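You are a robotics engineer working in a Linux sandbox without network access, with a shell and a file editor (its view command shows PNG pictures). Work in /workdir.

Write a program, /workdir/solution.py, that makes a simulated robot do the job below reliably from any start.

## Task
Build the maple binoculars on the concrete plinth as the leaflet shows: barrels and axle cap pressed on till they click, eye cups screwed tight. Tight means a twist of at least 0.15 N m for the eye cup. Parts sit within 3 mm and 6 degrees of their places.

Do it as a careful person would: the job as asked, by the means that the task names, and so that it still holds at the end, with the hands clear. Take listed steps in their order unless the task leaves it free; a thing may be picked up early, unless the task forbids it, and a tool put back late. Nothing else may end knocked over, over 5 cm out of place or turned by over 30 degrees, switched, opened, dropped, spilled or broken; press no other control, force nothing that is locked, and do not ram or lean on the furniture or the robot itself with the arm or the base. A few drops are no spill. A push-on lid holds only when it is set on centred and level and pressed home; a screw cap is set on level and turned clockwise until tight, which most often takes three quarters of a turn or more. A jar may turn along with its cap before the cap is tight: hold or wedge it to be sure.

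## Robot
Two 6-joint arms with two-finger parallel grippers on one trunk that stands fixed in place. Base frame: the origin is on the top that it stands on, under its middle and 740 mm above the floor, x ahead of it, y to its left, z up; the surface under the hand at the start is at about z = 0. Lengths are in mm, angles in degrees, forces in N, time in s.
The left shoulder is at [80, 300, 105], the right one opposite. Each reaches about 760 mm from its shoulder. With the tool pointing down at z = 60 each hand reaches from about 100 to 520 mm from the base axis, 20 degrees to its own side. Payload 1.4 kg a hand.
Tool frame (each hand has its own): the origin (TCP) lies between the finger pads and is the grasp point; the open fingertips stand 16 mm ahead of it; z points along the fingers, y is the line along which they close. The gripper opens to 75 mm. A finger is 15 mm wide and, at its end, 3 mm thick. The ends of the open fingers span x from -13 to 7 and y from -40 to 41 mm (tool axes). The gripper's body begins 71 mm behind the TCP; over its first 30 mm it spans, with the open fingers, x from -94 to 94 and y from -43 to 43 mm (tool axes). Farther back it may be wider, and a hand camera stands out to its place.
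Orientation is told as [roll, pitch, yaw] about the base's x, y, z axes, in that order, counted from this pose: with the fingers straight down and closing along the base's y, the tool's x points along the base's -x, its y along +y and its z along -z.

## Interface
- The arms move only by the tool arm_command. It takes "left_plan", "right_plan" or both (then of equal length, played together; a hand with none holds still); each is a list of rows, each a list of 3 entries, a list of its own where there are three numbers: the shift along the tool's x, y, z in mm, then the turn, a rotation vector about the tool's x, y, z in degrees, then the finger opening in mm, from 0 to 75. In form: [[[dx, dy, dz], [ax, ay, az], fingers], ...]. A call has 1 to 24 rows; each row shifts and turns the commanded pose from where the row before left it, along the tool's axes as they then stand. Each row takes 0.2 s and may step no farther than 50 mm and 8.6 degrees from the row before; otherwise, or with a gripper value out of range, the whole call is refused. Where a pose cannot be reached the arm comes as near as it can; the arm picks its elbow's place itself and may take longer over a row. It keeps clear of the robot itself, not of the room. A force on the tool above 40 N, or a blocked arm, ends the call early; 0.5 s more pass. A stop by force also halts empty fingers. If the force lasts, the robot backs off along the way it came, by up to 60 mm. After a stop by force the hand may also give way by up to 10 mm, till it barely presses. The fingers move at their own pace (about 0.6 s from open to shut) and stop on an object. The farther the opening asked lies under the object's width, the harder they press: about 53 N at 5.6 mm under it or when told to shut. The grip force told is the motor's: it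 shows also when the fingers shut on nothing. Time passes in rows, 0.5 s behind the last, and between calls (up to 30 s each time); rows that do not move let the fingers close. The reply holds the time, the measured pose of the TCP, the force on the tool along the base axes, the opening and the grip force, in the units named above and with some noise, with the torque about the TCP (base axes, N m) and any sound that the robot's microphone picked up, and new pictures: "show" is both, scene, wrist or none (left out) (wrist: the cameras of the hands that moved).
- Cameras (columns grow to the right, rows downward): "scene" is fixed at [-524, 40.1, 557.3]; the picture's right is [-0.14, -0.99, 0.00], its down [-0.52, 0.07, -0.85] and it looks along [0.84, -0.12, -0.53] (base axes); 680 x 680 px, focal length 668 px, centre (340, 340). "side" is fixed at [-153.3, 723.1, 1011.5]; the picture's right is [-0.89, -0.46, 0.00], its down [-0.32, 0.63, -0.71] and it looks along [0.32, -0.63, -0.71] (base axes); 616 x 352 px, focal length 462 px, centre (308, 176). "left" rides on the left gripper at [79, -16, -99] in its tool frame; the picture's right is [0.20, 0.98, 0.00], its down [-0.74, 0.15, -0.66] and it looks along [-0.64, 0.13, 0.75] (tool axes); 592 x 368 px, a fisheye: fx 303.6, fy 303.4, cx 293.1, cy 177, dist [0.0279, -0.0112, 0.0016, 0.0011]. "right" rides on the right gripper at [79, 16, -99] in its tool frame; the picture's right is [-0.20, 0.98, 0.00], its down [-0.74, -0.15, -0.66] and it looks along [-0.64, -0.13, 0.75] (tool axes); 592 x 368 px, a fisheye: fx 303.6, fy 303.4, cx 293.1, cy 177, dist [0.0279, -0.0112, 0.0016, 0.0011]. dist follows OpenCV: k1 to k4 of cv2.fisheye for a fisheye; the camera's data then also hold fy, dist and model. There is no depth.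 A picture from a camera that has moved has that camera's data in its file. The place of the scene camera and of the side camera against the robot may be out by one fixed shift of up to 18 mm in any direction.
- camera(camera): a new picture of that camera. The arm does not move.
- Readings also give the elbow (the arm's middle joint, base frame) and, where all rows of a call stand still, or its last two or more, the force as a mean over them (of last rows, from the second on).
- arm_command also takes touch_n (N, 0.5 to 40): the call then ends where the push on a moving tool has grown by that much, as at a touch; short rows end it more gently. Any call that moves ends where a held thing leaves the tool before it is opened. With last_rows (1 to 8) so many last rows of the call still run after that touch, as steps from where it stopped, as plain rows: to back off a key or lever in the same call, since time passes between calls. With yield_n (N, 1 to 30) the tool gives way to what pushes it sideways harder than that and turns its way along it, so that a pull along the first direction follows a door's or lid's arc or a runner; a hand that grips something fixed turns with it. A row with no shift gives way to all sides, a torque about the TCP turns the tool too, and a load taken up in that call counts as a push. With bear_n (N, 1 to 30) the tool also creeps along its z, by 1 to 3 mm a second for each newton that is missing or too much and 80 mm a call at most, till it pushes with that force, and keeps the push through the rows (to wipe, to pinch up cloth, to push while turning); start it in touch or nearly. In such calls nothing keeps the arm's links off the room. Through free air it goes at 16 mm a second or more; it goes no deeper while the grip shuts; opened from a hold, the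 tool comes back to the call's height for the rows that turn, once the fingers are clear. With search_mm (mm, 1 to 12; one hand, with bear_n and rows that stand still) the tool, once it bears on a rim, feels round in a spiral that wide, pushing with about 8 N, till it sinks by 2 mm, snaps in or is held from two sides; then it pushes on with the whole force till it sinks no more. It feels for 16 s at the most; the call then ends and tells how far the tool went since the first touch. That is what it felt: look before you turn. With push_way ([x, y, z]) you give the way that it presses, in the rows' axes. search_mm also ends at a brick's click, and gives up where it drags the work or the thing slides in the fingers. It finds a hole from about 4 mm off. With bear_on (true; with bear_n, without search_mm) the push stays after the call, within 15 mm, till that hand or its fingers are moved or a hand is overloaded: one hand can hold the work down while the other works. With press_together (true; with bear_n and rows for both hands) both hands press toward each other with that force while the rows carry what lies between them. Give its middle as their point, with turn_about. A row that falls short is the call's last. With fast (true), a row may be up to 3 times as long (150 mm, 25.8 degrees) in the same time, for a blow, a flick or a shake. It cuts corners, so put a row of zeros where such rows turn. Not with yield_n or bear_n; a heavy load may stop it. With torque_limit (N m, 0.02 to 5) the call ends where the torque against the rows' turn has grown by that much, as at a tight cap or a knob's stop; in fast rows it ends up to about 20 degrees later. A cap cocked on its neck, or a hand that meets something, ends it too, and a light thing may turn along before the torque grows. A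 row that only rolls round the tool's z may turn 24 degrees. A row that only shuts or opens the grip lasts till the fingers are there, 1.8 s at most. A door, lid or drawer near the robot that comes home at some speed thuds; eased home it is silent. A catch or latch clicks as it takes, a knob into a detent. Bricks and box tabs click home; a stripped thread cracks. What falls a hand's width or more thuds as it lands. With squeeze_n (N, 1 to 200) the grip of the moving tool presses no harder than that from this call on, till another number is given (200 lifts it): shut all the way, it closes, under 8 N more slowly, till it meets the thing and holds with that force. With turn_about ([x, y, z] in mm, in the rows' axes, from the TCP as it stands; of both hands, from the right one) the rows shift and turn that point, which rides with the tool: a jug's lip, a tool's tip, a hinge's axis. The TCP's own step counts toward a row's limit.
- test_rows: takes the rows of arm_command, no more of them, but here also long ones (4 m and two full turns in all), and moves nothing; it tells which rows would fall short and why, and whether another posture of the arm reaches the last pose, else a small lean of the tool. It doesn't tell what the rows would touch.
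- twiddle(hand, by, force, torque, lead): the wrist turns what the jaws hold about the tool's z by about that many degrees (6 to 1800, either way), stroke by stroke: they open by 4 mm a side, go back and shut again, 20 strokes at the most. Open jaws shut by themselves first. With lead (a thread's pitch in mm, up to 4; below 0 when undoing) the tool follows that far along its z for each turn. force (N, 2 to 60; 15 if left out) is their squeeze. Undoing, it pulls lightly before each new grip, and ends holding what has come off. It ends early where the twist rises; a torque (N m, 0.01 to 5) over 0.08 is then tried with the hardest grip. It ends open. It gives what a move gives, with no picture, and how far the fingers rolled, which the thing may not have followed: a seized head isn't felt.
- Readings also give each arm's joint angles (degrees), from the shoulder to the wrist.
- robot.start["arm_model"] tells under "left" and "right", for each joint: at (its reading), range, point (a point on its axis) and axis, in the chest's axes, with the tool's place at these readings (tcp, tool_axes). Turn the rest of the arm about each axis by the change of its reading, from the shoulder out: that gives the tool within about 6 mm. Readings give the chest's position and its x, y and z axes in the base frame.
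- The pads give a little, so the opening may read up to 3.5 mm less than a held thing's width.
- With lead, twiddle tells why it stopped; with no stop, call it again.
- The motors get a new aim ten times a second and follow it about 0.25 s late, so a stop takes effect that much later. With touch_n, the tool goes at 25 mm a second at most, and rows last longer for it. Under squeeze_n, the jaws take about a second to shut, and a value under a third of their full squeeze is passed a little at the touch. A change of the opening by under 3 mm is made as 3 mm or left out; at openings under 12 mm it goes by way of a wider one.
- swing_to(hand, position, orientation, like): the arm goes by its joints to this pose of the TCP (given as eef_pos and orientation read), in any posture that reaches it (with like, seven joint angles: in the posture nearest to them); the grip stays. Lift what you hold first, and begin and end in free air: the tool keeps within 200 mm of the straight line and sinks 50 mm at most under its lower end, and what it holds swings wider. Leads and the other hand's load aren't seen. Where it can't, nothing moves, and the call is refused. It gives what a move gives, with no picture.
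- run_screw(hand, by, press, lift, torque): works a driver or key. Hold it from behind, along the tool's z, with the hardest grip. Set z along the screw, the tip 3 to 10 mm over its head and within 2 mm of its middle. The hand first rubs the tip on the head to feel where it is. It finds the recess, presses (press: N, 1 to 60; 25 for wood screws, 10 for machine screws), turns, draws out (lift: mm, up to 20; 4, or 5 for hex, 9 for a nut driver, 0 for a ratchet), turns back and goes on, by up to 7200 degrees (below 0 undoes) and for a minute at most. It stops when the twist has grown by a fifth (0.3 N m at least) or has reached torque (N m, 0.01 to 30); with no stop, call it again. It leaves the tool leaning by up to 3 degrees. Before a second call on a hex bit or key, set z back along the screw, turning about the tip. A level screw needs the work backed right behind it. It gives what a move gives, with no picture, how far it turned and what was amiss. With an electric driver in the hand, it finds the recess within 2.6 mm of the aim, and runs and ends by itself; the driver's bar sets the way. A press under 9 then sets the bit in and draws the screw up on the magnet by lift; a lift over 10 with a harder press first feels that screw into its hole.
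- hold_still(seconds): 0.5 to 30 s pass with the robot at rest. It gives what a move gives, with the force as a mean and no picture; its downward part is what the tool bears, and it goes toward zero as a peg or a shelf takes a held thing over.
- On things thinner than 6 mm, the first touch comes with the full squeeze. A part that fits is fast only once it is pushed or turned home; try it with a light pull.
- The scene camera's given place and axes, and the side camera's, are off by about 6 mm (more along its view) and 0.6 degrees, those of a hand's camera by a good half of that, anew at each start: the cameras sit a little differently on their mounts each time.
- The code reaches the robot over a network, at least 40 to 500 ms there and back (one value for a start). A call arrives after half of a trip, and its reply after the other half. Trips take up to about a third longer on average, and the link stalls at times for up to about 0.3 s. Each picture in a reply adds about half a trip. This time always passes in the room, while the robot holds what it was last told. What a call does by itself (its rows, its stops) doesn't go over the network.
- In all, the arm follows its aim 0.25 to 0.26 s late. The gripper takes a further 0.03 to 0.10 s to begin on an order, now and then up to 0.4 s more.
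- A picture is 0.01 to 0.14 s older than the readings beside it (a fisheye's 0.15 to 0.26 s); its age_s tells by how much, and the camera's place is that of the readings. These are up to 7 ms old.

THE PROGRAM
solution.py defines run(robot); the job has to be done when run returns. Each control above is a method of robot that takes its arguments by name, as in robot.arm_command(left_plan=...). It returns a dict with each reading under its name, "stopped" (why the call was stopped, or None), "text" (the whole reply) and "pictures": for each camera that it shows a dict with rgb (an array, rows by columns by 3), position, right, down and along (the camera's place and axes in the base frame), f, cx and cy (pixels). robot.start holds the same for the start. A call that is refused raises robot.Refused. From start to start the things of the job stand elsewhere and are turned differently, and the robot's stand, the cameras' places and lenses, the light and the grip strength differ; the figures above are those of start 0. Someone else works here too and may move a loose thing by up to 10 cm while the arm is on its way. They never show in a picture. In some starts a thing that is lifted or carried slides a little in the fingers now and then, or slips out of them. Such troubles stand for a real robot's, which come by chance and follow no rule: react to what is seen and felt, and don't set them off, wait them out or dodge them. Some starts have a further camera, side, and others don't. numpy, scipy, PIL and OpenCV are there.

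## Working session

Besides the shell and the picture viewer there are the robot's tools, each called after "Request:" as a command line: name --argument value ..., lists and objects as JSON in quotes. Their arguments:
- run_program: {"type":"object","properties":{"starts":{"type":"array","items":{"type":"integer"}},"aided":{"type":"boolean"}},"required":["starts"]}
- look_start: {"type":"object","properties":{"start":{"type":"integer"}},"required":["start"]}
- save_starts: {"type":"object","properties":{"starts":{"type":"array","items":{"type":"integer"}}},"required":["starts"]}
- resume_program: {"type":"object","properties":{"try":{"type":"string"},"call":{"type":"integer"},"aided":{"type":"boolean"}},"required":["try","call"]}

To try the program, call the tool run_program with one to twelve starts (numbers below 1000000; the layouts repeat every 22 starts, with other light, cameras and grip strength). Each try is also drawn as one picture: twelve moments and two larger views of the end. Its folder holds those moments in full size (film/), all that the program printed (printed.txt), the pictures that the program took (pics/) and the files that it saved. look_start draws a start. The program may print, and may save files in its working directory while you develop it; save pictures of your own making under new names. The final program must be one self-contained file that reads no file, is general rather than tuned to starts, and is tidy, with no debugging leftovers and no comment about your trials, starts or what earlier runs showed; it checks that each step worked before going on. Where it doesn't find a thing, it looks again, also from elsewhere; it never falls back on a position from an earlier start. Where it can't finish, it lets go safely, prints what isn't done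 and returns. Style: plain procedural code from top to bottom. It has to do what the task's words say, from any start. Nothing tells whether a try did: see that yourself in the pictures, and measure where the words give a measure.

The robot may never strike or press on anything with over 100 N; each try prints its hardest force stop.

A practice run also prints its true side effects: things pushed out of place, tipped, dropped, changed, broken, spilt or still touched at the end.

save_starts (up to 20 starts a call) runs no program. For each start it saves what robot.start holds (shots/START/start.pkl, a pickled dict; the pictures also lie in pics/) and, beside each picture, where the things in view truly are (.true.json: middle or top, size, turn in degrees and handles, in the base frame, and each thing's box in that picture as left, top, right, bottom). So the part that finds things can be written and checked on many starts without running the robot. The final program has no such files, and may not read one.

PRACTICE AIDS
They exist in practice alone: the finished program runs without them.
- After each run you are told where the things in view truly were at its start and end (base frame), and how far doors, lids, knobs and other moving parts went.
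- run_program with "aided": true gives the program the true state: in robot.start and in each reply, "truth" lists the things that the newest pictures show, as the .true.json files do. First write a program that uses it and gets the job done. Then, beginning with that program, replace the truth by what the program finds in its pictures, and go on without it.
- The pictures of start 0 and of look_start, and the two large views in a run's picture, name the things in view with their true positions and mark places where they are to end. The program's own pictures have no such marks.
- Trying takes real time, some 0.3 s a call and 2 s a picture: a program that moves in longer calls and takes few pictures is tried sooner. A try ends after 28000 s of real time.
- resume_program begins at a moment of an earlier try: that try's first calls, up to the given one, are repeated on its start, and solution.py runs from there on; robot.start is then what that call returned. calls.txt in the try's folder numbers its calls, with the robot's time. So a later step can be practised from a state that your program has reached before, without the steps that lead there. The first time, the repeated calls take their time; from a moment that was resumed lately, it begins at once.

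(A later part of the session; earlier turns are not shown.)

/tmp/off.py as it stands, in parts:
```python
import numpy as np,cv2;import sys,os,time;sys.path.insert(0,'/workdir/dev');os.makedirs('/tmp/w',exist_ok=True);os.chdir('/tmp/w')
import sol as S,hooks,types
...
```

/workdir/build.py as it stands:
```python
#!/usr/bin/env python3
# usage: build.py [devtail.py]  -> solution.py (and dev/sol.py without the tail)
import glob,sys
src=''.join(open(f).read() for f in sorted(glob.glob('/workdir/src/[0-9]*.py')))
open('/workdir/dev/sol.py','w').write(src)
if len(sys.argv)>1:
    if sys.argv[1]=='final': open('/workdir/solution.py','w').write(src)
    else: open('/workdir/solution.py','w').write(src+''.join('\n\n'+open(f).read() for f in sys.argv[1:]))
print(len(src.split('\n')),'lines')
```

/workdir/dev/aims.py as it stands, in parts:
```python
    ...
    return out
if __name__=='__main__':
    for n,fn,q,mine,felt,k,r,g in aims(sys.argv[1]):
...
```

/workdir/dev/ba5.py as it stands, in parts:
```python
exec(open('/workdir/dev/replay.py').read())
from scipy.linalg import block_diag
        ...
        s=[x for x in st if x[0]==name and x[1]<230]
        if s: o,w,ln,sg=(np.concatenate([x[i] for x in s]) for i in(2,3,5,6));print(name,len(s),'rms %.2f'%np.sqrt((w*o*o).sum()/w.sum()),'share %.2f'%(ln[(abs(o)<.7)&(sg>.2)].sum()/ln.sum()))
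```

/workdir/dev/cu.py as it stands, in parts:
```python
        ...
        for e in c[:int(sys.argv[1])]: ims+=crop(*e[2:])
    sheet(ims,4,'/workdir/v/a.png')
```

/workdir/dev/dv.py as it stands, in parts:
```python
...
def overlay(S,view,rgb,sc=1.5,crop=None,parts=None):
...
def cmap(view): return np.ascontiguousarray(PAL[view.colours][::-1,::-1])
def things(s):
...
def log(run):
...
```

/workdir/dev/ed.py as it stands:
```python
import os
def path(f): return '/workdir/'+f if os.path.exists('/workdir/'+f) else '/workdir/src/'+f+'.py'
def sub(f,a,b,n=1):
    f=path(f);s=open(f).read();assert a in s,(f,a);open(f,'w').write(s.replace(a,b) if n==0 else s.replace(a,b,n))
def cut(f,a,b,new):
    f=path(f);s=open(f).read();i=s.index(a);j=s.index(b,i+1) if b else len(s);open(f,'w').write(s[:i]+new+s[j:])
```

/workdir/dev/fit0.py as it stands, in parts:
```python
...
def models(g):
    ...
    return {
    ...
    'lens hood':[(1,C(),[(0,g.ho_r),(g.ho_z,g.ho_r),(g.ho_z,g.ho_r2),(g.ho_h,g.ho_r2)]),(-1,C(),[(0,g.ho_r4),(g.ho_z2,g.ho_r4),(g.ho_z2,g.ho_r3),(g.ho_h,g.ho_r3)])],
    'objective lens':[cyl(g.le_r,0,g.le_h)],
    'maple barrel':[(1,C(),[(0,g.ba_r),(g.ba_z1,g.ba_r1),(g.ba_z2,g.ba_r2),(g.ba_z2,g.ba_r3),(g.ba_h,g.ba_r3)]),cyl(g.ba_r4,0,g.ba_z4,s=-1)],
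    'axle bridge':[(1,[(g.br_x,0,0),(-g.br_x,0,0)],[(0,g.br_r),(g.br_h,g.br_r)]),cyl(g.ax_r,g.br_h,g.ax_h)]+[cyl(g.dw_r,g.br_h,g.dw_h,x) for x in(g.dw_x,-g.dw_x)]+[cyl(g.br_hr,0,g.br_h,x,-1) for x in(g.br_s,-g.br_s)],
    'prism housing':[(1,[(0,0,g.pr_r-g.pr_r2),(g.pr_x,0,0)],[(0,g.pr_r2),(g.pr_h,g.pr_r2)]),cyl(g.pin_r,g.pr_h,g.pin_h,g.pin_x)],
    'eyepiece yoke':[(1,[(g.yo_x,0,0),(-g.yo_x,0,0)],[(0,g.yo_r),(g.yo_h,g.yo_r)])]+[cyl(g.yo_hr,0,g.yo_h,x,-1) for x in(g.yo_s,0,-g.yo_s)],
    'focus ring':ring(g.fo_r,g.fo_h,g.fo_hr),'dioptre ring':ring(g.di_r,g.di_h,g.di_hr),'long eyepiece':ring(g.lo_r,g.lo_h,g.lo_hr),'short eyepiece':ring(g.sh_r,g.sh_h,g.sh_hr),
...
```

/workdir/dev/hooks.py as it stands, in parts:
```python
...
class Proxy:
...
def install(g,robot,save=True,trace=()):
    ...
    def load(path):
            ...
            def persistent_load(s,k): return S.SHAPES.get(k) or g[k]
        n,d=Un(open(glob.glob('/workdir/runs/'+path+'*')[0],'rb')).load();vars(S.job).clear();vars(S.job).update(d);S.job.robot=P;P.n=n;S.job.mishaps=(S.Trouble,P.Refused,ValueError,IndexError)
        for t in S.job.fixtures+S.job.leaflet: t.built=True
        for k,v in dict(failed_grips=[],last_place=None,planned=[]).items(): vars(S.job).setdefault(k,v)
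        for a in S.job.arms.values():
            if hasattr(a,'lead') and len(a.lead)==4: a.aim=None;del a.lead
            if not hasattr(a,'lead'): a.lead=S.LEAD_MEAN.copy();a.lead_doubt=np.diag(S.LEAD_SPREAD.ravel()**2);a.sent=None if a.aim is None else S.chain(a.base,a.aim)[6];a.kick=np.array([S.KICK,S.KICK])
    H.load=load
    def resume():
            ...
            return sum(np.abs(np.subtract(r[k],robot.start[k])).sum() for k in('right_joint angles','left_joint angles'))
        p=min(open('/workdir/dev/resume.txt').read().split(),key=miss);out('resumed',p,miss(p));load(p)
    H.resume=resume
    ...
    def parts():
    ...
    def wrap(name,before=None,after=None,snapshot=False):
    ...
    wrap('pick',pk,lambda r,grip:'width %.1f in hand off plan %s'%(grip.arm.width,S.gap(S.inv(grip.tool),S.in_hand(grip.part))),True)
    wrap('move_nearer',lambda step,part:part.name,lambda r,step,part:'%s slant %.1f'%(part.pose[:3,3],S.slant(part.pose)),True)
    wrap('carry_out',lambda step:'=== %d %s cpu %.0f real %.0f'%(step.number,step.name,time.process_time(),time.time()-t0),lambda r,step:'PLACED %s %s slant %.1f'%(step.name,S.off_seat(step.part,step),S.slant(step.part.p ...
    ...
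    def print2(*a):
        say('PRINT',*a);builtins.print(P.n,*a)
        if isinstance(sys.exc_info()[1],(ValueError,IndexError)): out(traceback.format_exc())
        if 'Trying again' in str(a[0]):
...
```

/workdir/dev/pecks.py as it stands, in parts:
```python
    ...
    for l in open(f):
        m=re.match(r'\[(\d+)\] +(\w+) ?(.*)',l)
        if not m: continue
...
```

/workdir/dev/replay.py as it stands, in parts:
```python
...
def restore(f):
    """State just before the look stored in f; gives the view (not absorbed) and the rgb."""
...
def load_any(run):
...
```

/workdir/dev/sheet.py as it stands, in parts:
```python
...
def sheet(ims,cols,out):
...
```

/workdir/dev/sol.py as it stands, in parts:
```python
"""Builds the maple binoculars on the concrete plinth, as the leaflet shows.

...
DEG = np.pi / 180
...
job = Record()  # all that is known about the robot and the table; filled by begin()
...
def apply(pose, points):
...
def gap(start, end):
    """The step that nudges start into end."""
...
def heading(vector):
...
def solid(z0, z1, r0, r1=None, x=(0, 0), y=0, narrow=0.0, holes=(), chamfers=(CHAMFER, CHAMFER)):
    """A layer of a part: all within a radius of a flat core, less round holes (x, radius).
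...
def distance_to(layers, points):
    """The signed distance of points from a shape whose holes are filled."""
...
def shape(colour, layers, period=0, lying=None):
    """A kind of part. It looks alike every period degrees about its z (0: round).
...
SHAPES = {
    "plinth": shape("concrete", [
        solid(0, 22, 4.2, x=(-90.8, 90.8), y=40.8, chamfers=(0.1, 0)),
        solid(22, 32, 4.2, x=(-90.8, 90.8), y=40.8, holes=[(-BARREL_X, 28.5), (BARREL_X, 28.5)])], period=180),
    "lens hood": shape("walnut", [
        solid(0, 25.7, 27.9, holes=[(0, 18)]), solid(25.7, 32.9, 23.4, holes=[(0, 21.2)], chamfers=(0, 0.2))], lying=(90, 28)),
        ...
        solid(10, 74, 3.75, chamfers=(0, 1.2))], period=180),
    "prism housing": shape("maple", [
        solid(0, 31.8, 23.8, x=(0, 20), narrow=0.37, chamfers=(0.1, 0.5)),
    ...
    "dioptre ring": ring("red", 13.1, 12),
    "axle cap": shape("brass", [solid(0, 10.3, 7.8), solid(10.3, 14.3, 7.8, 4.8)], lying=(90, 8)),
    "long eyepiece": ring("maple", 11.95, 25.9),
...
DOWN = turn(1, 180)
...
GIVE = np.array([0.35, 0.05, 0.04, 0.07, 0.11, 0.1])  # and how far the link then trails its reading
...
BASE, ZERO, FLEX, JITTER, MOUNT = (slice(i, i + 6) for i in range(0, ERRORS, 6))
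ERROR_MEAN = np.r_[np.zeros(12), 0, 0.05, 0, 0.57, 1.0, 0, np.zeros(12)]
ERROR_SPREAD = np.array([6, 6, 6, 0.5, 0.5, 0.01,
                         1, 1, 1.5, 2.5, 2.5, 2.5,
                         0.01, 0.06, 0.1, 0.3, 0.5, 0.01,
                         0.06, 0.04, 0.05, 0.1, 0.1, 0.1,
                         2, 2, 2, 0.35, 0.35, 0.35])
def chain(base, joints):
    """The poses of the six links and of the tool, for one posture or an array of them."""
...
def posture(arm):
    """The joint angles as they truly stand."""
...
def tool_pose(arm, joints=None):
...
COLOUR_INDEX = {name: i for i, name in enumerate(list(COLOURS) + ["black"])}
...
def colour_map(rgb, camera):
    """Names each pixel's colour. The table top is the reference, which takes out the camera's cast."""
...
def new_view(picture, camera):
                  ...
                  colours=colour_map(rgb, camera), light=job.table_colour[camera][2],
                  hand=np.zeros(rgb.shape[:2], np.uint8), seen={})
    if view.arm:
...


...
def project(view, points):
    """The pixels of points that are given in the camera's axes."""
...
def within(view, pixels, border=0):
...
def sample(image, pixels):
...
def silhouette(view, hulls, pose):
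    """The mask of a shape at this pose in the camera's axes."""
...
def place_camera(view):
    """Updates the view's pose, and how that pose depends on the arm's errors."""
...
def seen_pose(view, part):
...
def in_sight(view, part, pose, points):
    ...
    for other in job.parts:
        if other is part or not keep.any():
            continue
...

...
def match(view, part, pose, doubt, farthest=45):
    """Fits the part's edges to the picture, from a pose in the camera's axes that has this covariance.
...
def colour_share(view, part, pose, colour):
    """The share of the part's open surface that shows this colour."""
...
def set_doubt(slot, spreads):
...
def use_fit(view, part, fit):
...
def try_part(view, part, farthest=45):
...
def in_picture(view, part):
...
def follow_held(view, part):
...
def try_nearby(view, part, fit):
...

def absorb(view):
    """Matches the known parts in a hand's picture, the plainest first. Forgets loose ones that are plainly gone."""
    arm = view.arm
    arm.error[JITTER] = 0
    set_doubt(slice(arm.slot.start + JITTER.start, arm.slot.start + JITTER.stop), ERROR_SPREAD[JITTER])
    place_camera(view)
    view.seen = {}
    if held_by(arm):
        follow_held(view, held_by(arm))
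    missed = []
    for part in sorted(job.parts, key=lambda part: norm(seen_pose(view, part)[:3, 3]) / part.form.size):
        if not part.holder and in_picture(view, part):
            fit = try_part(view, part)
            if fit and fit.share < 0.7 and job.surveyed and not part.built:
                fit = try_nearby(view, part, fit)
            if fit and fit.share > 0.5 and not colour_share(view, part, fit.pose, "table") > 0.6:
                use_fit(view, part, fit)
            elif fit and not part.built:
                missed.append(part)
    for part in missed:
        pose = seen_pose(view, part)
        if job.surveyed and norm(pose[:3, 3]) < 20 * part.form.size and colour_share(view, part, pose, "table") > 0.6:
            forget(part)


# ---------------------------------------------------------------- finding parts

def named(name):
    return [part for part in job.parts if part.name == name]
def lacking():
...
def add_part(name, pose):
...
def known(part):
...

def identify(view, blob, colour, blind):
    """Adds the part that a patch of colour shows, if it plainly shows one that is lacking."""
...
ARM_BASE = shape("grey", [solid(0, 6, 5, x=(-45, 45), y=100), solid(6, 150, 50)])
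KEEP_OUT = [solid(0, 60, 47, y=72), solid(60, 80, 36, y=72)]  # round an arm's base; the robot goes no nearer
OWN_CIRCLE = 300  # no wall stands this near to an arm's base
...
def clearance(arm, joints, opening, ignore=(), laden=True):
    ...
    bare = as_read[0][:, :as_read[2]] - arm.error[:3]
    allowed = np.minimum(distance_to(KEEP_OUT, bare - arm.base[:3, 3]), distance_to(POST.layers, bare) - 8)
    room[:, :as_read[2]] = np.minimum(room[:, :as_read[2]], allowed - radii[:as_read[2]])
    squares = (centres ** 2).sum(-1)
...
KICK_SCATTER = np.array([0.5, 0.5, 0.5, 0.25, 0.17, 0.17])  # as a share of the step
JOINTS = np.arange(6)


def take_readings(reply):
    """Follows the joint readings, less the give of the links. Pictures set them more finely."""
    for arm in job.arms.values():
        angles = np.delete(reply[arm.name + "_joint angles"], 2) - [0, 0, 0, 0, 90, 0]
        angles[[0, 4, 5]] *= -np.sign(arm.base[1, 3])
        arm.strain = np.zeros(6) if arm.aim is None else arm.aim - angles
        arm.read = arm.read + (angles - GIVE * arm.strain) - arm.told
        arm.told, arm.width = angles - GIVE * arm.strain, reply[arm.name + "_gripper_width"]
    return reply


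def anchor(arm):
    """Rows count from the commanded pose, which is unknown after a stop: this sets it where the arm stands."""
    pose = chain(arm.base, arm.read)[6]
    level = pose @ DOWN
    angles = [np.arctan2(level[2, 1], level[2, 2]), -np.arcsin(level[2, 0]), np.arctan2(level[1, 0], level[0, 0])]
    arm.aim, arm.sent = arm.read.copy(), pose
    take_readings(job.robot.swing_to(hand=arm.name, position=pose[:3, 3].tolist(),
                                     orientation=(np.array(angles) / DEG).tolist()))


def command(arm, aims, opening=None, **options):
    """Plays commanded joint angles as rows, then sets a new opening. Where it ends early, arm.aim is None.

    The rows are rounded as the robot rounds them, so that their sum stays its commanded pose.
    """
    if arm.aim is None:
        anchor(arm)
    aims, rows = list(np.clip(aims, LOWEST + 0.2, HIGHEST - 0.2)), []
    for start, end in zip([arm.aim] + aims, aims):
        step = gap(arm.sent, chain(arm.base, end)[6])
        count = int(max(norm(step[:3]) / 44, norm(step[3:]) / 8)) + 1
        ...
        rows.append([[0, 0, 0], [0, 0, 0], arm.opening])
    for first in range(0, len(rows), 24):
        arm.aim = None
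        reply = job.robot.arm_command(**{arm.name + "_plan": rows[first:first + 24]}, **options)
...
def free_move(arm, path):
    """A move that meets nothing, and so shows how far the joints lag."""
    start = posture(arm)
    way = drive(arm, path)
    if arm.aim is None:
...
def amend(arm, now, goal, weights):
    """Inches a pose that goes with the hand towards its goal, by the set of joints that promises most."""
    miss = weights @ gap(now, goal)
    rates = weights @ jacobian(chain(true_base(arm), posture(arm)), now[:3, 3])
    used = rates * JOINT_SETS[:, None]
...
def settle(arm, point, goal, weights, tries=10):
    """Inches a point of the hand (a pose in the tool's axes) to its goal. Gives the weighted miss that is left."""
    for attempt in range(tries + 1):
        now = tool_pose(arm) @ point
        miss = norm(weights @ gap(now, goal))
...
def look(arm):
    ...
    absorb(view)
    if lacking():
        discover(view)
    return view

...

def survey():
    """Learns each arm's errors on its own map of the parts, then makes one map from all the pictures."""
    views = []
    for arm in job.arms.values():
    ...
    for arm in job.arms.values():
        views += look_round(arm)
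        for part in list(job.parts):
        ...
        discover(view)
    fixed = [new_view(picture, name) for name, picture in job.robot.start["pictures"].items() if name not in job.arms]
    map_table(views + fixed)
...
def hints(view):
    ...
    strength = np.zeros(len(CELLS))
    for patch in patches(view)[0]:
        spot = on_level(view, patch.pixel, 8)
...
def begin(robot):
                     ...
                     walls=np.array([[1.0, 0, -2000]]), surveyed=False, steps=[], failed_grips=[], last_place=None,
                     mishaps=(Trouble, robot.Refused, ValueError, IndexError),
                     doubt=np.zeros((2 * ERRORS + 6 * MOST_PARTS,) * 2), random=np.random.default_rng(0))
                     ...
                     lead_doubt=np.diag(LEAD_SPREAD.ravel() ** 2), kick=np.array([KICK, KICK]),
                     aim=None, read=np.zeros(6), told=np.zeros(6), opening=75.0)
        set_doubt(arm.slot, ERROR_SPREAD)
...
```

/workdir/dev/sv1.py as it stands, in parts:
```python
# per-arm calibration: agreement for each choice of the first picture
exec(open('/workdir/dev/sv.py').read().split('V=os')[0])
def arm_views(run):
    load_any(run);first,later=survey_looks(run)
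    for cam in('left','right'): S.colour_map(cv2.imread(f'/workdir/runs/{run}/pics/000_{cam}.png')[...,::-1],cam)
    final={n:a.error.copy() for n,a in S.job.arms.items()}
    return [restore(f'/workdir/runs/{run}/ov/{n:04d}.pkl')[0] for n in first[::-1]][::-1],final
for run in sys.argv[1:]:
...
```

```bash
cd /workdir; cat > /tmp/e1.py <<'EOF'
import sys;sys.path.insert(0,'/workdir/dev')
from ed import *
# A
cut('5_move','def take_readings','def command','''def take_readings(reply):
    """Follows the joint readings, less the give of the links. Pictures set them more finely."""
    for arm in job.arms.values():
        arm.angles = list(reply[arm.name + "_joint angles"])
        angles = np.delete(arm.angles, 2) - [0, 0, 0, 0, 90, 0]
        angles[[0, 4, 5]] *= -np.sign(arm.base[1, 3])
        arm.strain = np.zeros(6) if arm.aim is None else arm.aim - angles
        arm.read = arm.read + (angles - GIVE * arm.strain) - arm.told
        arm.told, arm.width = angles - GIVE * arm.strain, reply[arm.name + "_gripper_width"]
    job.heard += str(reply.get("heard") or "")
    return reply


def anchor(arm):
    """Rows count from the commanded pose, which is unknown after a stop and drifts on long ways. This sets it anew."""
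    aim = rest_aim(arm, posture(arm))
    pose = chain(arm.base, aim)[6]
    level = pose @ DOWN
    angles = [np.arctan2(level[2, 1], level[2, 2]), -np.arcsin(level[2, 0]), np.arctan2(level[1, 0], level[0, 0])]
    try:
        reply = job.robot.swing_to(hand=arm.name, position=pose[:3, 3].tolist(),
                                   orientation=(np.array(angles) / DEG).tolist(), like=arm.angles)
    except job.robot.Refused:
        if arm.aim is None:
            arm.aim, arm.sent, arm.rows = aim, pose, DRIFT_ROWS + 1
        return
    arm.aim, arm.sent, arm.rows = aim, pose, 0
    take_readings(reply)


''')
sub('5_move','JOINTS = np.arange(6)\n','JOINTS = np.arange(6)\nDRIFT_ROWS = 30  # after so many rows their sum may no longer be the commanded pose\n')
sub('5_move','''    for first in range(0, len(rows), 24):
''','''    arm.rows += len(rows)
    for first in range(0, len(rows), 24):
''')
sub('5_move','''    start = posture(arm)
    way = drive(arm, path)''','''    if arm.rows > DRIFT_ROWS:
        anchor(arm)
    start = posture(arm)
    way = drive(arm, path)''')
sub('5_move','''    for attempt in range(tries + 1):
        now = tool_pose(arm) @ point''','''    for attempt in range(tries + 1):
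        now = tool_pose(arm) @ point''')
sub('5_move','''    miss = weights @ gap(now, goal)
    rates = weights @ jacobian''','''    if arm.rows > DRIFT_ROWS:
        anchor(arm)
    miss = weights @ gap(now, goal)
    rates = weights @ jacobian''')
sub('9_run','aim=None, read','aim=None, rows=0, read')
sub('9_run','mishaps=(Trouble, robot.Refused, ValueError, IndexError),','heard="", mishaps=(Trouble, robot.Refused, ValueError, IndexError, TypeError),')
# H
sub('5_move','KEEP_OUT = [solid(0, 60, 47, y=72), solid(60, 80, 36, y=72)]  # round an arm\'s base; the robot goes no nearer','KEEP_OUT = [solid(0, 60, 55, y=72), solid(60, 85, 44, y=72), solid(85, 165, 68)]  # the robot goes no nearer to an arm\'s base')
sub('5_move','''    allowed = np.minimum(distance_to(KEEP_OUT, bare - arm.base[:3, 3]), distance_to(POST.layers, bare) - 8)
''','''    allowed = np.min([distance_to(KEEP_OUT, bare - each.base[:3, 3]) for each in job.arms.values()]
                     + [distance_to(POST.layers, bare) - 8], 0)
''')
# B
sub('6_survey','''def survey():
    """Learns each arm's errors on its own map of the parts, then makes one map from all the pictures."""
''','''def study(views):
    """Makes a new map of the parts from these pictures. Gives the length of the edges that agree with it."""
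    for part in list(job.parts):
        forget(part)
    for view in views + views:
        absorb(view)
        discover(view)
    return sum(fit.length for view in views for fit in view.seen.values())


def calibrate(arm, views):
    """Learns an arm's errors on a map of its own. The first picture sways the outcome, so several are tried."""
    outcomes = []
    for first in range(3):
        arm.error = ERROR_MEAN.copy()
        set_doubt(arm.slot, ERROR_SPREAD)
        outcomes.append((study(views[first:] + views[:first]), arm.error, job.doubt[arm.slot, arm.slot].copy()))
    for part in list(job.parts):
        forget(part)
    _, arm.error, doubt = max(outcomes, key=lambda outcome: outcome[0])
    job.doubt[arm.slot, arm.slot] = 3 * doubt


def survey():
    """Learns each arm's errors, then makes one map from all the pictures."""
''')
cut('6_survey','        views += look_round(arm)','    fixed = [new_view','''        own = look_round(arm)
        calibrate(arm, own)
        views += own
    study(views)
''')
EOF
python3 /tmp/e1.py; ./build.py; cat /tmp/off.py; sed -n 1,80p dev/t5.py; ls /tmp/*.py | tr '\n' ' '
```

```text
2380 lines
import numpy as np,cv2;import sys,os,time;sys.path.insert(0,'/workdir/dev');os.makedirs('/tmp/w',exist_ok=True);os.chdir('/tmp/w')
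import sol as S,hooks,types
H=hooks.install(vars(S),types.SimpleNamespace(start={},Refused=KeyError));hooks.out=print;H.out=print
def run(robot):
    import sys,time,json,glob,pickle;sys.path.insert(0,'/workdir/dev');import hooks
    H=hooks.install(globals(),robot);H.load('030_start1/st/0639_screw');H.verbose=0
    part=job.steps[15].part;stroke=best_stroke(part);arm=stroke.arm;width=31
    def postures(): return solve(true_base(arm), turning_poses(part, stroke.yaws, stroke.tilt))
    def start(): return turning_poses(part, stroke.yaws[0], stroke.tilt) @ PINCH
    def truth():
        t=[x for x in H.P.truth or [] if x['name']=='eye cup' and x['centre'][2]>100];p=[x for x in H.P.truth or [] if x['name']=='long eyepiece']
        return t[0] if t else None,p[0] if p else None
    def one(squeeze,**opt):
        add_doubt(part,[.3,.3,.5,.1,.1,0]);look(arm);t,p=truth()
        H.say('TRUTH',t and {k:v for k,v in t.items() if k not in('box','name','size')},p and p['centre'],'est %.2f'%off_seat(part,job.steps[15])[2])
        settle(arm,PINCH,start(),weighing(turn(2,stroke.yaws[0]),[1,.7,1.2,1.5,1.5,4]))
        r=set_fingers(arm,0,squeeze=squeeze);path=postures()[1:];aims,_=leading(arm,path)
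        aims=[aim+strain_for(arm,j,4) for aim,j in zip(aims,path)]
        for rows in np.array_split(np.arange(len(path)),1 if opt else 3):
            r=command(arm,[aims[i] for i in rows],**opt)
            if arm.aim is None: H.say('   stopped',r['stopped'],r['right_wrist_torque'],r['right_joint angles']);break
            way=np.sign(path[rows[-1]]-path[rows[-1]-1]);j=posture(arm)
            H.say('   sq',squeeze,opt,'grip',r['right_grip_force'],'w',arm.width,'twist %.2f'%twist(arm,way),'beyond',arm.strain-arm.lead[SAG]*loads(j)-way*friction(arm,j),r['right_force'],r['right_wrist_torque'])
        set_fingers(arm,width+12);free_move(arm,postures()[::-1] if arm.aim is not None and not r['stopped'] else straight(arm,start()))
        return t
    try:
        arm.opening=width+12
        travel(arm,way_to(arm,start(),[part])[0]);look(arm);free_move(arm,way_to(arm,start(),[part]));look(arm);free_move(arm,straight(arm,start()))
        key=None;last=None
        for i in range(26):
            t=one(10,**({'torque_limit':0.1} if i in(2,3) else {}))
            key=key or [k for k in t if 'turn' in k or 'yaw' in k][0]
            if last is not None and i>4 and abs(wrap(t[key]-last))<12: break
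            last=t[key]
        for lim in(.1,.15,.2,.3): one(10,torque_limit=lim)
        for sq in (7,14,20,28,40,53): one(sq)
        one(10)
    except Exception: hooks.out(hooks.traceback.format_exc());print(hooks.traceback.format_exc()[-160:])
    H.finish()
/tmp/a.py /tmp/b.py /tmp/ba6.py /tmp/bias.py /tmp/c.py /tmp/c1.py /tmp/c2.py /tmp/c3.py /tmp/c4.py /tmp/c5.py /tmp/c6.py /tmp/c7.py /tmp/col.py /tmp/d1.py /tmp/d2.py /tmp/d3.py /tmp/d4.py /tmp/drift.py /tmp/e.py /tmp/e1.py /tmp/e2.py /tmp/e3.py /tmp/f2.py /tmp/feas.py /tmp/i1.py /tmp/i2.py /tmp/i3.py /tmp/i4.py /tmp/i5.py /tmp/i6.py /tmp/i7.py /tmp/i8.py /tmp/off.py /tmp/p1.py /tmp/pk2.py /tmp/prof.py /tmp/prof2.py /tmp/prof3.py /tmp/q.py /tmp/sv.py /tmp/sv2.py /tmp/t1.py /tmp/t2.py /tmp/t3.py /tmp/t4.py 
```

```bash
cd /workdir; cat > /tmp/e2.py <<'EOF'
import sys;sys.path.insert(0,'/workdir/dev')
from ed import *
sub('3_see','hand=np.zeros(rgb.shape[:2], np.uint8), seen={})','hand=np.zeros(rgb.shape[:2], np.uint8), seen={}, doubted={})')
sub('3_see','        if other is part or not keep.any():','        if other is part or other.number in view.doubted or not keep.any():')
cut('3_see','def absorb(view):',None,'''def absorb(view):
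    """Matches the known parts in a hand's picture, the plainest first.

    Loose parts that fit badly are doubted, and forgotten if they are plainly gone.
    """
    arm = view.arm
    arm.error[JITTER] = 0
    set_doubt(slice(arm.slot.start + JITTER.start, arm.slot.start + JITTER.stop), ERROR_SPREAD[JITTER])
    place_camera(view)
    view.seen, view.doubted, doubted = {}, {}, {}
    if held_by(arm):
        follow_held(view, held_by(arm))
    for part in sorted(job.parts, key=lambda part: norm(seen_pose(view, part)[:3, 3]) / part.form.size):
        fit = not part.holder and in_picture(view, part) and try_part(view, part)
        if not fit:
            continue
        if fit.share < 0.7 and job.surveyed and not part.built:
            fit = try_nearby(view, part, fit)
        if fit.share > 0.5 and not colour_share(view, part, fit.pose, "table") > 0.6:
            use_fit(view, part, fit)
        if not part.built and (fit.share < 0.75 or part.number not in view.seen):
            doubted[part.number] = fit.share
    view.doubted = doubted
    for part in [part for part in job.parts if part.number in doubted and part.number not in view.seen]:
        pose = seen_pose(view, part)
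        if job.surveyed and norm(pose[:3, 3]) < 20 * part.form.size and colour_share(view, part, pose, "table") > 0.6:
            forget(part)
''')
cut('4_find','def identify(view',None,'''def identify(view, patch, blind, wanted):
    """The wanted part that a patch of colour plainly shows, with its pose and fit; or None."""
    kinds = [name for name, form in SHAPES.items() if form.colour == patch.colour]
    if not set(kinds) & set(wanted):
        return None
    found = [guess for name in kinds for guess in guesses(view, patch.blob, name, blind) if guess[0] > 0.6]
    if not any(name in wanted for _, name, _ in found):
        return None
    scored = []
    for overlap, name, pose in found:
        part = add_part(name, pose)
        fit = try_part(view, part, farthest=3)
        forget(part)
        if fit and fit.share > 0.55:
            scored.append(Record(score=overlap + fit.share, name=name, pose=pose, fit=fit))
    best = max(scored, key=lambda entry: entry.score, default=None)
    if not best or best.score < max([1.35] + [entry.score + 0.12 for entry in scored if entry.name != best.name]):
        return None
    on_table = table_round(view, silhouette(view, SHAPES[best.name].body, best.fit.pose), blind) > 0.55
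    plain = patch.whole > 0.93 or len(kinds) == 1 or best.fit.length > 150 and best.fit.share > 0.8
    return best if on_table and plain and best.name in wanted else None


def doubted(view):
    return [part for part in job.parts if part.number in view.doubted and not part.built and not part.holder]


def patches(view, wanted):
    """The patches of colour that stand alone on the table and may be wanted parts, and where nothing can be told."""
    blind = view.hand.copy()
    for thing in job.parts + job.leaflet:
        if in_picture(view, thing) and all(thing is not part for part in doubted(view)):
            blind |= cv2.dilate(silhouette(view, thing.form.hulls, seen_pose(view, thing)), np.ones((5, 5)))
    beside_blind, found = cv2.dilate(blind, np.ones((3, 3))), []
    for colours in sorted({WARM if SHAPES[name].colour in WARM else (SHAPES[name].colour,) for name in wanted}):
        mask = np.isin(view.colours, [COLOUR_INDEX[colour] for colour in colours]).astype(np.uint8) & ~blind
        mask = cv2.morphologyEx(mask, cv2.MORPH_OPEN, np.ones((3, 3)))
        for contour in cv2.findContours(mask, cv2.RETR_EXTERNAL, cv2.CHAIN_APPROX_NONE)[0]:
            rim, blob = contour[:, 0], cv2.drawContours(np.zeros_like(blind), [contour], 0, 1, -1)
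            if within(view, rim, 1).mean() > 0.6 and table_round(view, blob, blind) > 0.4:
                found.append(Record(area=cv2.countNonZero(blob), blob=blob, pixel=rim.mean(0),
                                    colour=warm_colour(view, blob) if colours is WARM else colours[0],
                                    whole=np.mean(within(view, rim, 1) & (sample(beside_blind, rim) == 0))))
    return sorted(found, key=lambda patch: -patch.area), blind


def discover(view):
    """Looks in a hand's picture for lacking parts, and for better readings of doubted ones; the large patches first."""
    found, blind = patches(view, lacking() + [part.name for part in doubted(view)])
    for patch in found:
        taken_for = [part for part in doubted(view) if
                     (silhouette(view, part.form.body, seen_pose(view, part)) & patch.blob).sum() > 0.2 * patch.area]
        guess = patch.area > 60 and identify(view, patch, blind, SHAPES if taken_for else lacking())
        if guess and all(guess.fit.share > view.doubted[part.number] + 0.15 for part in taken_for):
            for part in taken_for:
                view.doubted.pop(part.number)
                view.seen.pop(part.number, None)
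                forget(part)
            if guess.name in lacking():
                use_fit(view, add_part(guess.name, guess.pose), guess.fit)
''')
sub('5_move','''    if lacking():
        discover(view)
    return view''','''    if lacking() or view.doubted:
        discover(view)
    return view''')
sub('6_survey','for patch in patches(view)[0]:','for patch in patches(view, lacking())[0]:')
sub('3_see','''        if job.surveyed and norm(pose[:3, 3]) < 20 * part.form.size and colour_share(view, part, pose, "table") > 0.6:
            forget(part)''','''        if job.surveyed and norm(pose[:3, 3]) < 20 * part.form.size and colour_share(view, part, pose, "table") > 0.6:
            del view.doubted[part.number]
            forget(part)''')
EOF
python3 /tmp/e2.py; ./build.py
cat > dev/sv.py <<'EOF'
# offline replay of the recorded surveys
exec(open('/workdir/dev/replay.py').read())
import re
TN={'barrel':'maple barrel','lens':'objective lens','bridge':'axle bridge','yoke':'eyepiece yoke','plinth':'concrete plinth'}
def alltruth(run):
    s=int(run.split('start')[1]);th=list(things(s))
    return th
def check(run,p):
    c=S.apply(p.pose,p.form.middle);th=alltruth(run);t=min(th,key=lambda t:S.norm(c[:2]-t['centre'][:2]));e=S.norm(c[:2]-t['centre'][:2])
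    if e>35: return None if p.name in('eye cup','axle cap') else 'nothing there'
    if t['name']!=TN.get(p.name,p.name): return 'is '+t['name']
    if p.name=='prism housing':
        k=[k for k in t if 'turn' in k or 'yaw' in k][0];d=S.wrap(S.heading(p.pose[:,0])-t[k])
        return 'yaw off %.0f'%d if abs(S.wrap(d,180))>20 else None
def survey_looks(run):
    out=[];k=None
    for l in open(f'/workdir/runs/{run}/log.txt'):
        m=re.match(r'\[(\d+)\] +(\w+)',l)
        if not m: continue
        if m[2]=='search': k=len(out)
        if m[2]=='look': out.append(int(m[1]))
        if m[2] in('survey','pick','PRINT','move_nearer'): break
    return out[:k],out[k:]
V=os.environ.get('V')
def replay(run):
    t0=time.time();load_any(run);first,later=survey_looks(run);files=lambda L:[f'/workdir/runs/{run}/ov/{n:04d}.pkl' for n in L]
    leaf=S.job.leaflet
    for cam in('left','right'): S.colour_map(cv2.imread(f'/workdir/runs/{run}/pics/000_{cam}.png')[...,::-1],cam)
    vl=[restore(f)[0] for f in files(later)];vs=[restore(f)[0] for f in files(first)[::-1]][::-1]
    for v,n in zip(vs+vl,first+later): v.n=n
    S.job.surveyed=False;S.job.leaflet=[];S.job.dropped=set()
    disc=S.discover;on=[0]
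    def discover(view):
        before=list(S.job.parts);disc(view)
        if not on[0]: return
        for q in before:
            if not S.known(q): print('   view',view.n,'dropped',q.name,check(run,q) or 'RIGHT')
        for p in S.job.parts:
            if all(p is not q for q in before) and (V or check(run,p)): print('   view',view.n,'new',p.name,p.pose[:2,3].round(),check(run,p) or '','share %.2f'%view.seen[p.number].share,'len %.0f'%view.seen[p.number].length,'dist %.0f'%S.norm(view.seen[p.number].pose[:3,3]))
    S.discover=discover
    for arm in S.job.arms.values(): S.calibrate(arm,[v for v in vs if v.arm is arm])
    on[0]=1;L=S.study(vs)
    S.job.surveyed=True;S.job.leaflet=leaf;l0=S.lacking();k=0
    for v in vl:
        if S.lacking(): S.absorb(v);S.discover(v);k+=1
    S.discover=disc
    print(run,'L %.0f'%L,'lacking',l0,'-> after',k,'of',len(later),S.lacking(),'BAD:',[(p.name,check(run,p)) for p in S.job.parts if check(run,p)],'t %.0f'%(time.time()-t0),flush=True)
if __name__=='__main__':
    for run in sys.argv[1:]: replay(run)
EOF
sed -i "s/for k,v in dict(failed_grips=\[\],last_place=None,planned=\[\])/for k,v in dict(failed_grips=[],last_place=None,planned=[],heard='')/; s/S.job.mishaps=(S.Trouble,P.Refused,ValueError,IndexError)/S.job.mishaps=(S.Trouble,P.Refused,ValueError,IndexError,TypeError)/; s/isinstance(sys.exc_info()\[1\],(ValueError,IndexError))/isinstance(sys.exc_info()[1],(ValueError,IndexError,TypeError))/" dev/hooks.py
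python3 - <<'EOF'
import sys;sys.path.insert(0,'/workdir/dev')
from ed import *
sub('dev/hooks.py',"        for a in S.job.arms.values():\n            if hasattr(a,'lead') and len","        for a in S.job.arms.values():\n            vars(a).setdefault('rows',99);vars(a.view).setdefault('doubted',{})\n            if hasattr(a,'lead') and len")
sub('dev/hooks.py',"out('resumed',p,miss(p));load(p)","out('resumed',p,miss(p));load(p);S.take_readings(robot.start)")
EOF
export OMP_NUM_THREADS=1; R=($(cd runs; ls -d 033_*)); (python3 dev/sv.py ${R[@]:0:6} > /tmp/o1 2>&1 & python3 dev/sv.py ${R[@]:6:6} > /tmp/o2 2>&1; wait); cat /tmp/o1 /tmp/o2
```

```text
2396 lines
   view 13 new prism housing [ 712. -335.] yaw off -49 share 0.67 len 98 dist 625
033_start22 L 8567 lacking ['lens hood', 'barrel', 'dioptre ring', 'axle cap', 'long eyepiece', 'short eyepiece', 'eye cup'] -> after 25 of 25 ['lens hood', 'barrel'] BAD: [('prism housing', 'yaw off -27')] t 16
033_start25 L 12820 lacking ['focus ring', 'dioptre ring', 'axle cap', 'short eyepiece', 'eye cup'] -> after 3 of 3 [] BAD: [] t 12
033_start29 L 12200 lacking ['focus ring', 'dioptre ring', 'axle cap', 'long eyepiece'] -> after 3 of 3 [] BAD: [] t 13
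   view 14 new prism housing [ 407. -569.] yaw off -30 share 0.56 len 130 dist 441
   view 21 dropped prism housing yaw off -29
   view 11 dropped barrel RIGHT
033_start30 L 13567 lacking ['dioptre ring', 'axle cap', 'short eyepiece'] -> after 2 of 2 ['short eyepiece'] BAD: [] t 14
033_start31 L 14340 lacking ['dioptre ring', 'axle cap'] -> after 1 of 1 [] BAD: [] t 10
033_start32 L 12572 lacking ['barrel', 'focus ring', 'axle cap', 'short eyepiece'] -> after 3 of 3 ['barrel'] BAD: [] t 10
   view 6 new prism housing [294. 263.] yaw off -25 share 0.67 len 120 dist 569
   view 18 dropped prism housing yaw off -27
033_start33 L 13425 lacking ['axle cap', 'short eyepiece'] -> after 3 of 3 [] BAD: [] t 12
033_start35 L 13602 lacking ['axle cap', 'short eyepiece'] -> after 1 of 1 [] BAD: [] t 14
   view 7 new prism housing [ 597. -551.] yaw off 145 share 0.66 len 100 dist 668
033_start36 L 12201 lacking ['axle cap', 'short eyepiece'] -> after 1 of 25 [] BAD: [] t 12
033_start37 L 11126 lacking ['lens hood', 'axle cap'] -> after 1 of 1 ['lens hood'] BAD: [] t 11
033_start38 L 12694 lacking ['lens', 'focus ring', 'axle cap'] -> after 21 of 25 [] BAD: [] t 13
033_start39 L 13546 lacking ['dioptre ring', 'axle cap'] -> after 1 of 1 [] BAD: [] t 12
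```

```bash
cd /workdir; cat > /tmp/s22.py <<'EOF'
exec(open('/workdir/dev/sv.py').read().split("if __name__")[0])
run=sys.argv[1]
keep={}
st=S.study
def study(vs): keep['vs']=vs;return st(vs)
S.study=study
replay(run)
H.parts()
for t in alltruth(run): print(t['name'],t['centre'][:2],end='; ')
ims=[]
for v in keep['vs']:
    S.absorb(v);rgb=cv2.imdecode(pickle.load(open(f'/workdir/runs/{run}/ov/{v.n:04d}.pkl','rb'))['png'],1)
    im=overlay(S,v,rgb,1);cv2.putText(im,'%d %s'%(v.n,v.arm.name),(3,14),0,.5,(0,255,255));ims.append(im)
sheet(ims[::2][:9],3,'/workdir/v/a.png')
EOF
python3 /tmp/s22.py 033_start22
```

```text
   view 13 new prism housing [ 712. -335.] yaw off -49 share 0.67 len 98 dist 625
033_start22 L 8567 lacking ['lens hood', 'barrel', 'dioptre ring', 'axle cap', 'long eyepiece', 'short eyepiece', 'eye cup'] -> after 25 of 25 ['lens hood', 'barrel'] BAD: [('prism housing', 'yaw off -27')] t 15
    12 axle cap [ 442.71 -286.25   -0.04] slant 0.0 yaw 0 
    14 barrel [ 655.53 -222.52   31.24] slant 101.3 yaw 9 
    1 bridge [319.35 -25.17  -0.06] slant 0.1 yaw 118 
    10 dioptre ring [ 540.94 -331.54    0.11] slant 0.1 yaw 0 
    5 eye cup [ 358.56 -389.84   -0.11] slant 0.1 yaw 0 
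    13 eye cup [-24.63 188.77  -0.  ] slant 0.0 yaw -0 
    9 focus ring [221.48 162.7   -0.02] slant 0.0 yaw 0 
    4 lens [ 218.71 -436.39    0.07] slant 0.0 yaw 0 
    7 lens [183.5  226.81   0.01] slant 0.0 yaw 0 
    2 lens hood [ 268.11 -323.11    0.02] slant 0.0 yaw -0 
    15 long eyepiece [ 81.07 -79.56   0.  ] slant 0.0 yaw -0 
    0 plinth [214.37 -70.84   0.17] slant 0.1 yaw 133 
    6 prism housing [105.01  95.    -0.05] slant 0.1 yaw -178 
    8 prism housing [ 712.52 -338.29   -0.04] slant 0.1 yaw 178 
    11 short eyepiece [ 483.32 -248.44    0.01] slant 0.1 yaw 0 
    3 yoke [ 366.66 -259.27   -0.04] slant 0.1 yaw 28 
concrete plinth [227.0, -72.0]; axle bridge [331.0, -27.0]; eyepiece yoke [378.0, -261.0]; lens hood [64.0, -147.0]; objective lens [195.0, 225.0]; prism housing [111.0, 93.0]; lens hood [280.0, -325.0]; objective lens [231.0, -438.0]; prism housing [718.0, -339.0]; long eyepiece [94.0, -82.0]; short eyepiece [495.0, -250.0]; dioptre ring [553.0, -333.0]; focus ring [233.0, 161.0]; maple barrel [181.0, -192.0]; eye cup [-13.0, 186.0]; maple barrel [703.0, -218.0]; 
```

View /workdir/v/a.png

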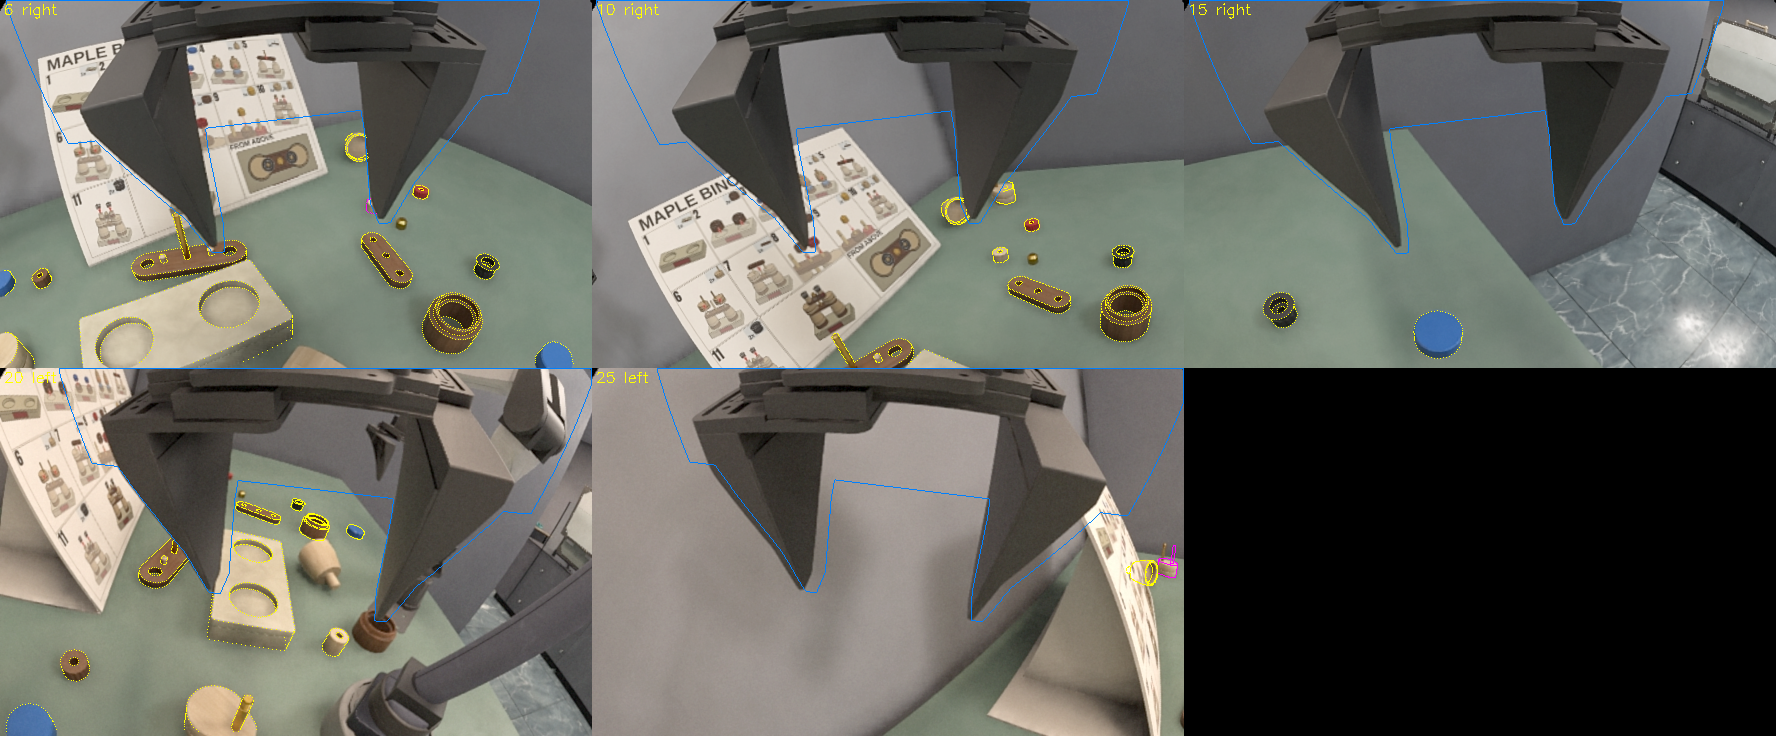

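```bash
cd /workdir; cat > /tmp/s22b.py <<'EOF'
exec(open('/workdir/dev/sv.py').read().split("if __name__")[0])
run=sys.argv[1]
replay(run)
first,later=survey_looks(run)
state=(list(S.job.parts),S.job.doubt.copy(),{n:a.error.copy() for n,a in S.job.arms.items()})
miss=[t for t in alltruth(run) if t['name'] in [TN.get(n,n) for n in S.lacking()] and min(S.norm(S.apply(p.pose,p.form.middle)[:2]-t['centre'][:2]) for p in S.job.parts)>35]
print([(t['name'],t['centre']) for t in miss])
ims=[]
for n in first+later:
    v,rgb=restore(f'/workdir/runs/{run}/ov/{n:04d}.pkl')
    S.job.parts[:]=state[0];S.job.doubt=state[1].copy()
    for k,a in S.job.arms.items(): a.error=state[2][k].copy()
    S.absorb(v);found,blind=S.patches(v,S.lacking())
    for t in miss:
        px=S.project(v,S.apply(S.inv(v.pose),np.array(t['centre'])-[11,0,0]))
        if not S.within(v,px,10) or S.sample(v.hand,px) or S.norm(v.pose[:3,3]-t['centre'])>600: continue
        pa=[p for p in found if S.norm(p.pixel-px)<40]
        print(n,t['name'],px.round(),'d %.0f'%S.norm(v.pose[:3,3]-t['centre']),[(p.area,p.colour,round(p.whole,2)) for p in pa])
        for p in pa[:1]:
            for name in S.lacking():
                for o,_,pose in S.guesses(v,p.blob,name,blind)[:2]:
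                    q=S.add_part(name,pose);f=S.try_part(v,q,3);S.forget(q)
                    if f: print('      ',name,'ov %.2f share %.2f len %.0f table %.2f'%(o,f.share,f.length,S.table_round(v,S.silhouette(v,q.form.body,f.pose),blind)))
        if len(ims)<12: im=overlay(S,v,rgb,1);cv2.putText(im,'%d'%n,(3,14),0,.5,(0,255,255));ims+=[im,cmap(v)]
sheet(ims,4,'/workdir/v/a.png')
EOF
python3 /tmp/s22b.py 033_start22
```

```text
   view 13 new prism housing [ 712. -335.] yaw off -49 share 0.67 len 98 dist 625
033_start22 L 8567 lacking ['lens hood', 'barrel', 'dioptre ring', 'axle cap', 'long eyepiece', 'short eyepiece', 'eye cup'] -> after 25 of 25 ['lens hood', 'barrel'] BAD: [('prism housing', 'yaw off -27')] t 14
[('lens hood', [64.0, -147.0, 17.0]), ('maple barrel', [181.0, -192.0, 24.0])]
20 lens hood [216. 107.] d 419 [(1203, 'walnut', np.float64(0.77))]
       lens hood ov 0.86 share 0.72 len 188 table 0.83
       barrel ov 0.76 share 0.32 len 75 table 0.86
       barrel ov 0.74 share 0.30 len 73 table 0.83
20 maple barrel [267. 167.] d 473 [(1759, 'maple', np.float64(1.0))]
       lens hood ov 0.40 share 0.24 len 52 table 0.56
       barrel ov 0.54 share 0.35 len 56 table 0.59
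       barrel ov 0.53 share 0.29 len 44 table 0.42
41 maple barrel [487. 222.] d 438 [(2374, 'maple', np.float64(1.0))]
       lens hood ov 0.38 share 0.25 len 61 table 0.50
       barrel ov 0.51 share 0.26 len 48 table 0.49
       barrel ov 0.51 share 0.28 len 53 table 0.53
49 lens hood [572.  27.] d 277 []
```

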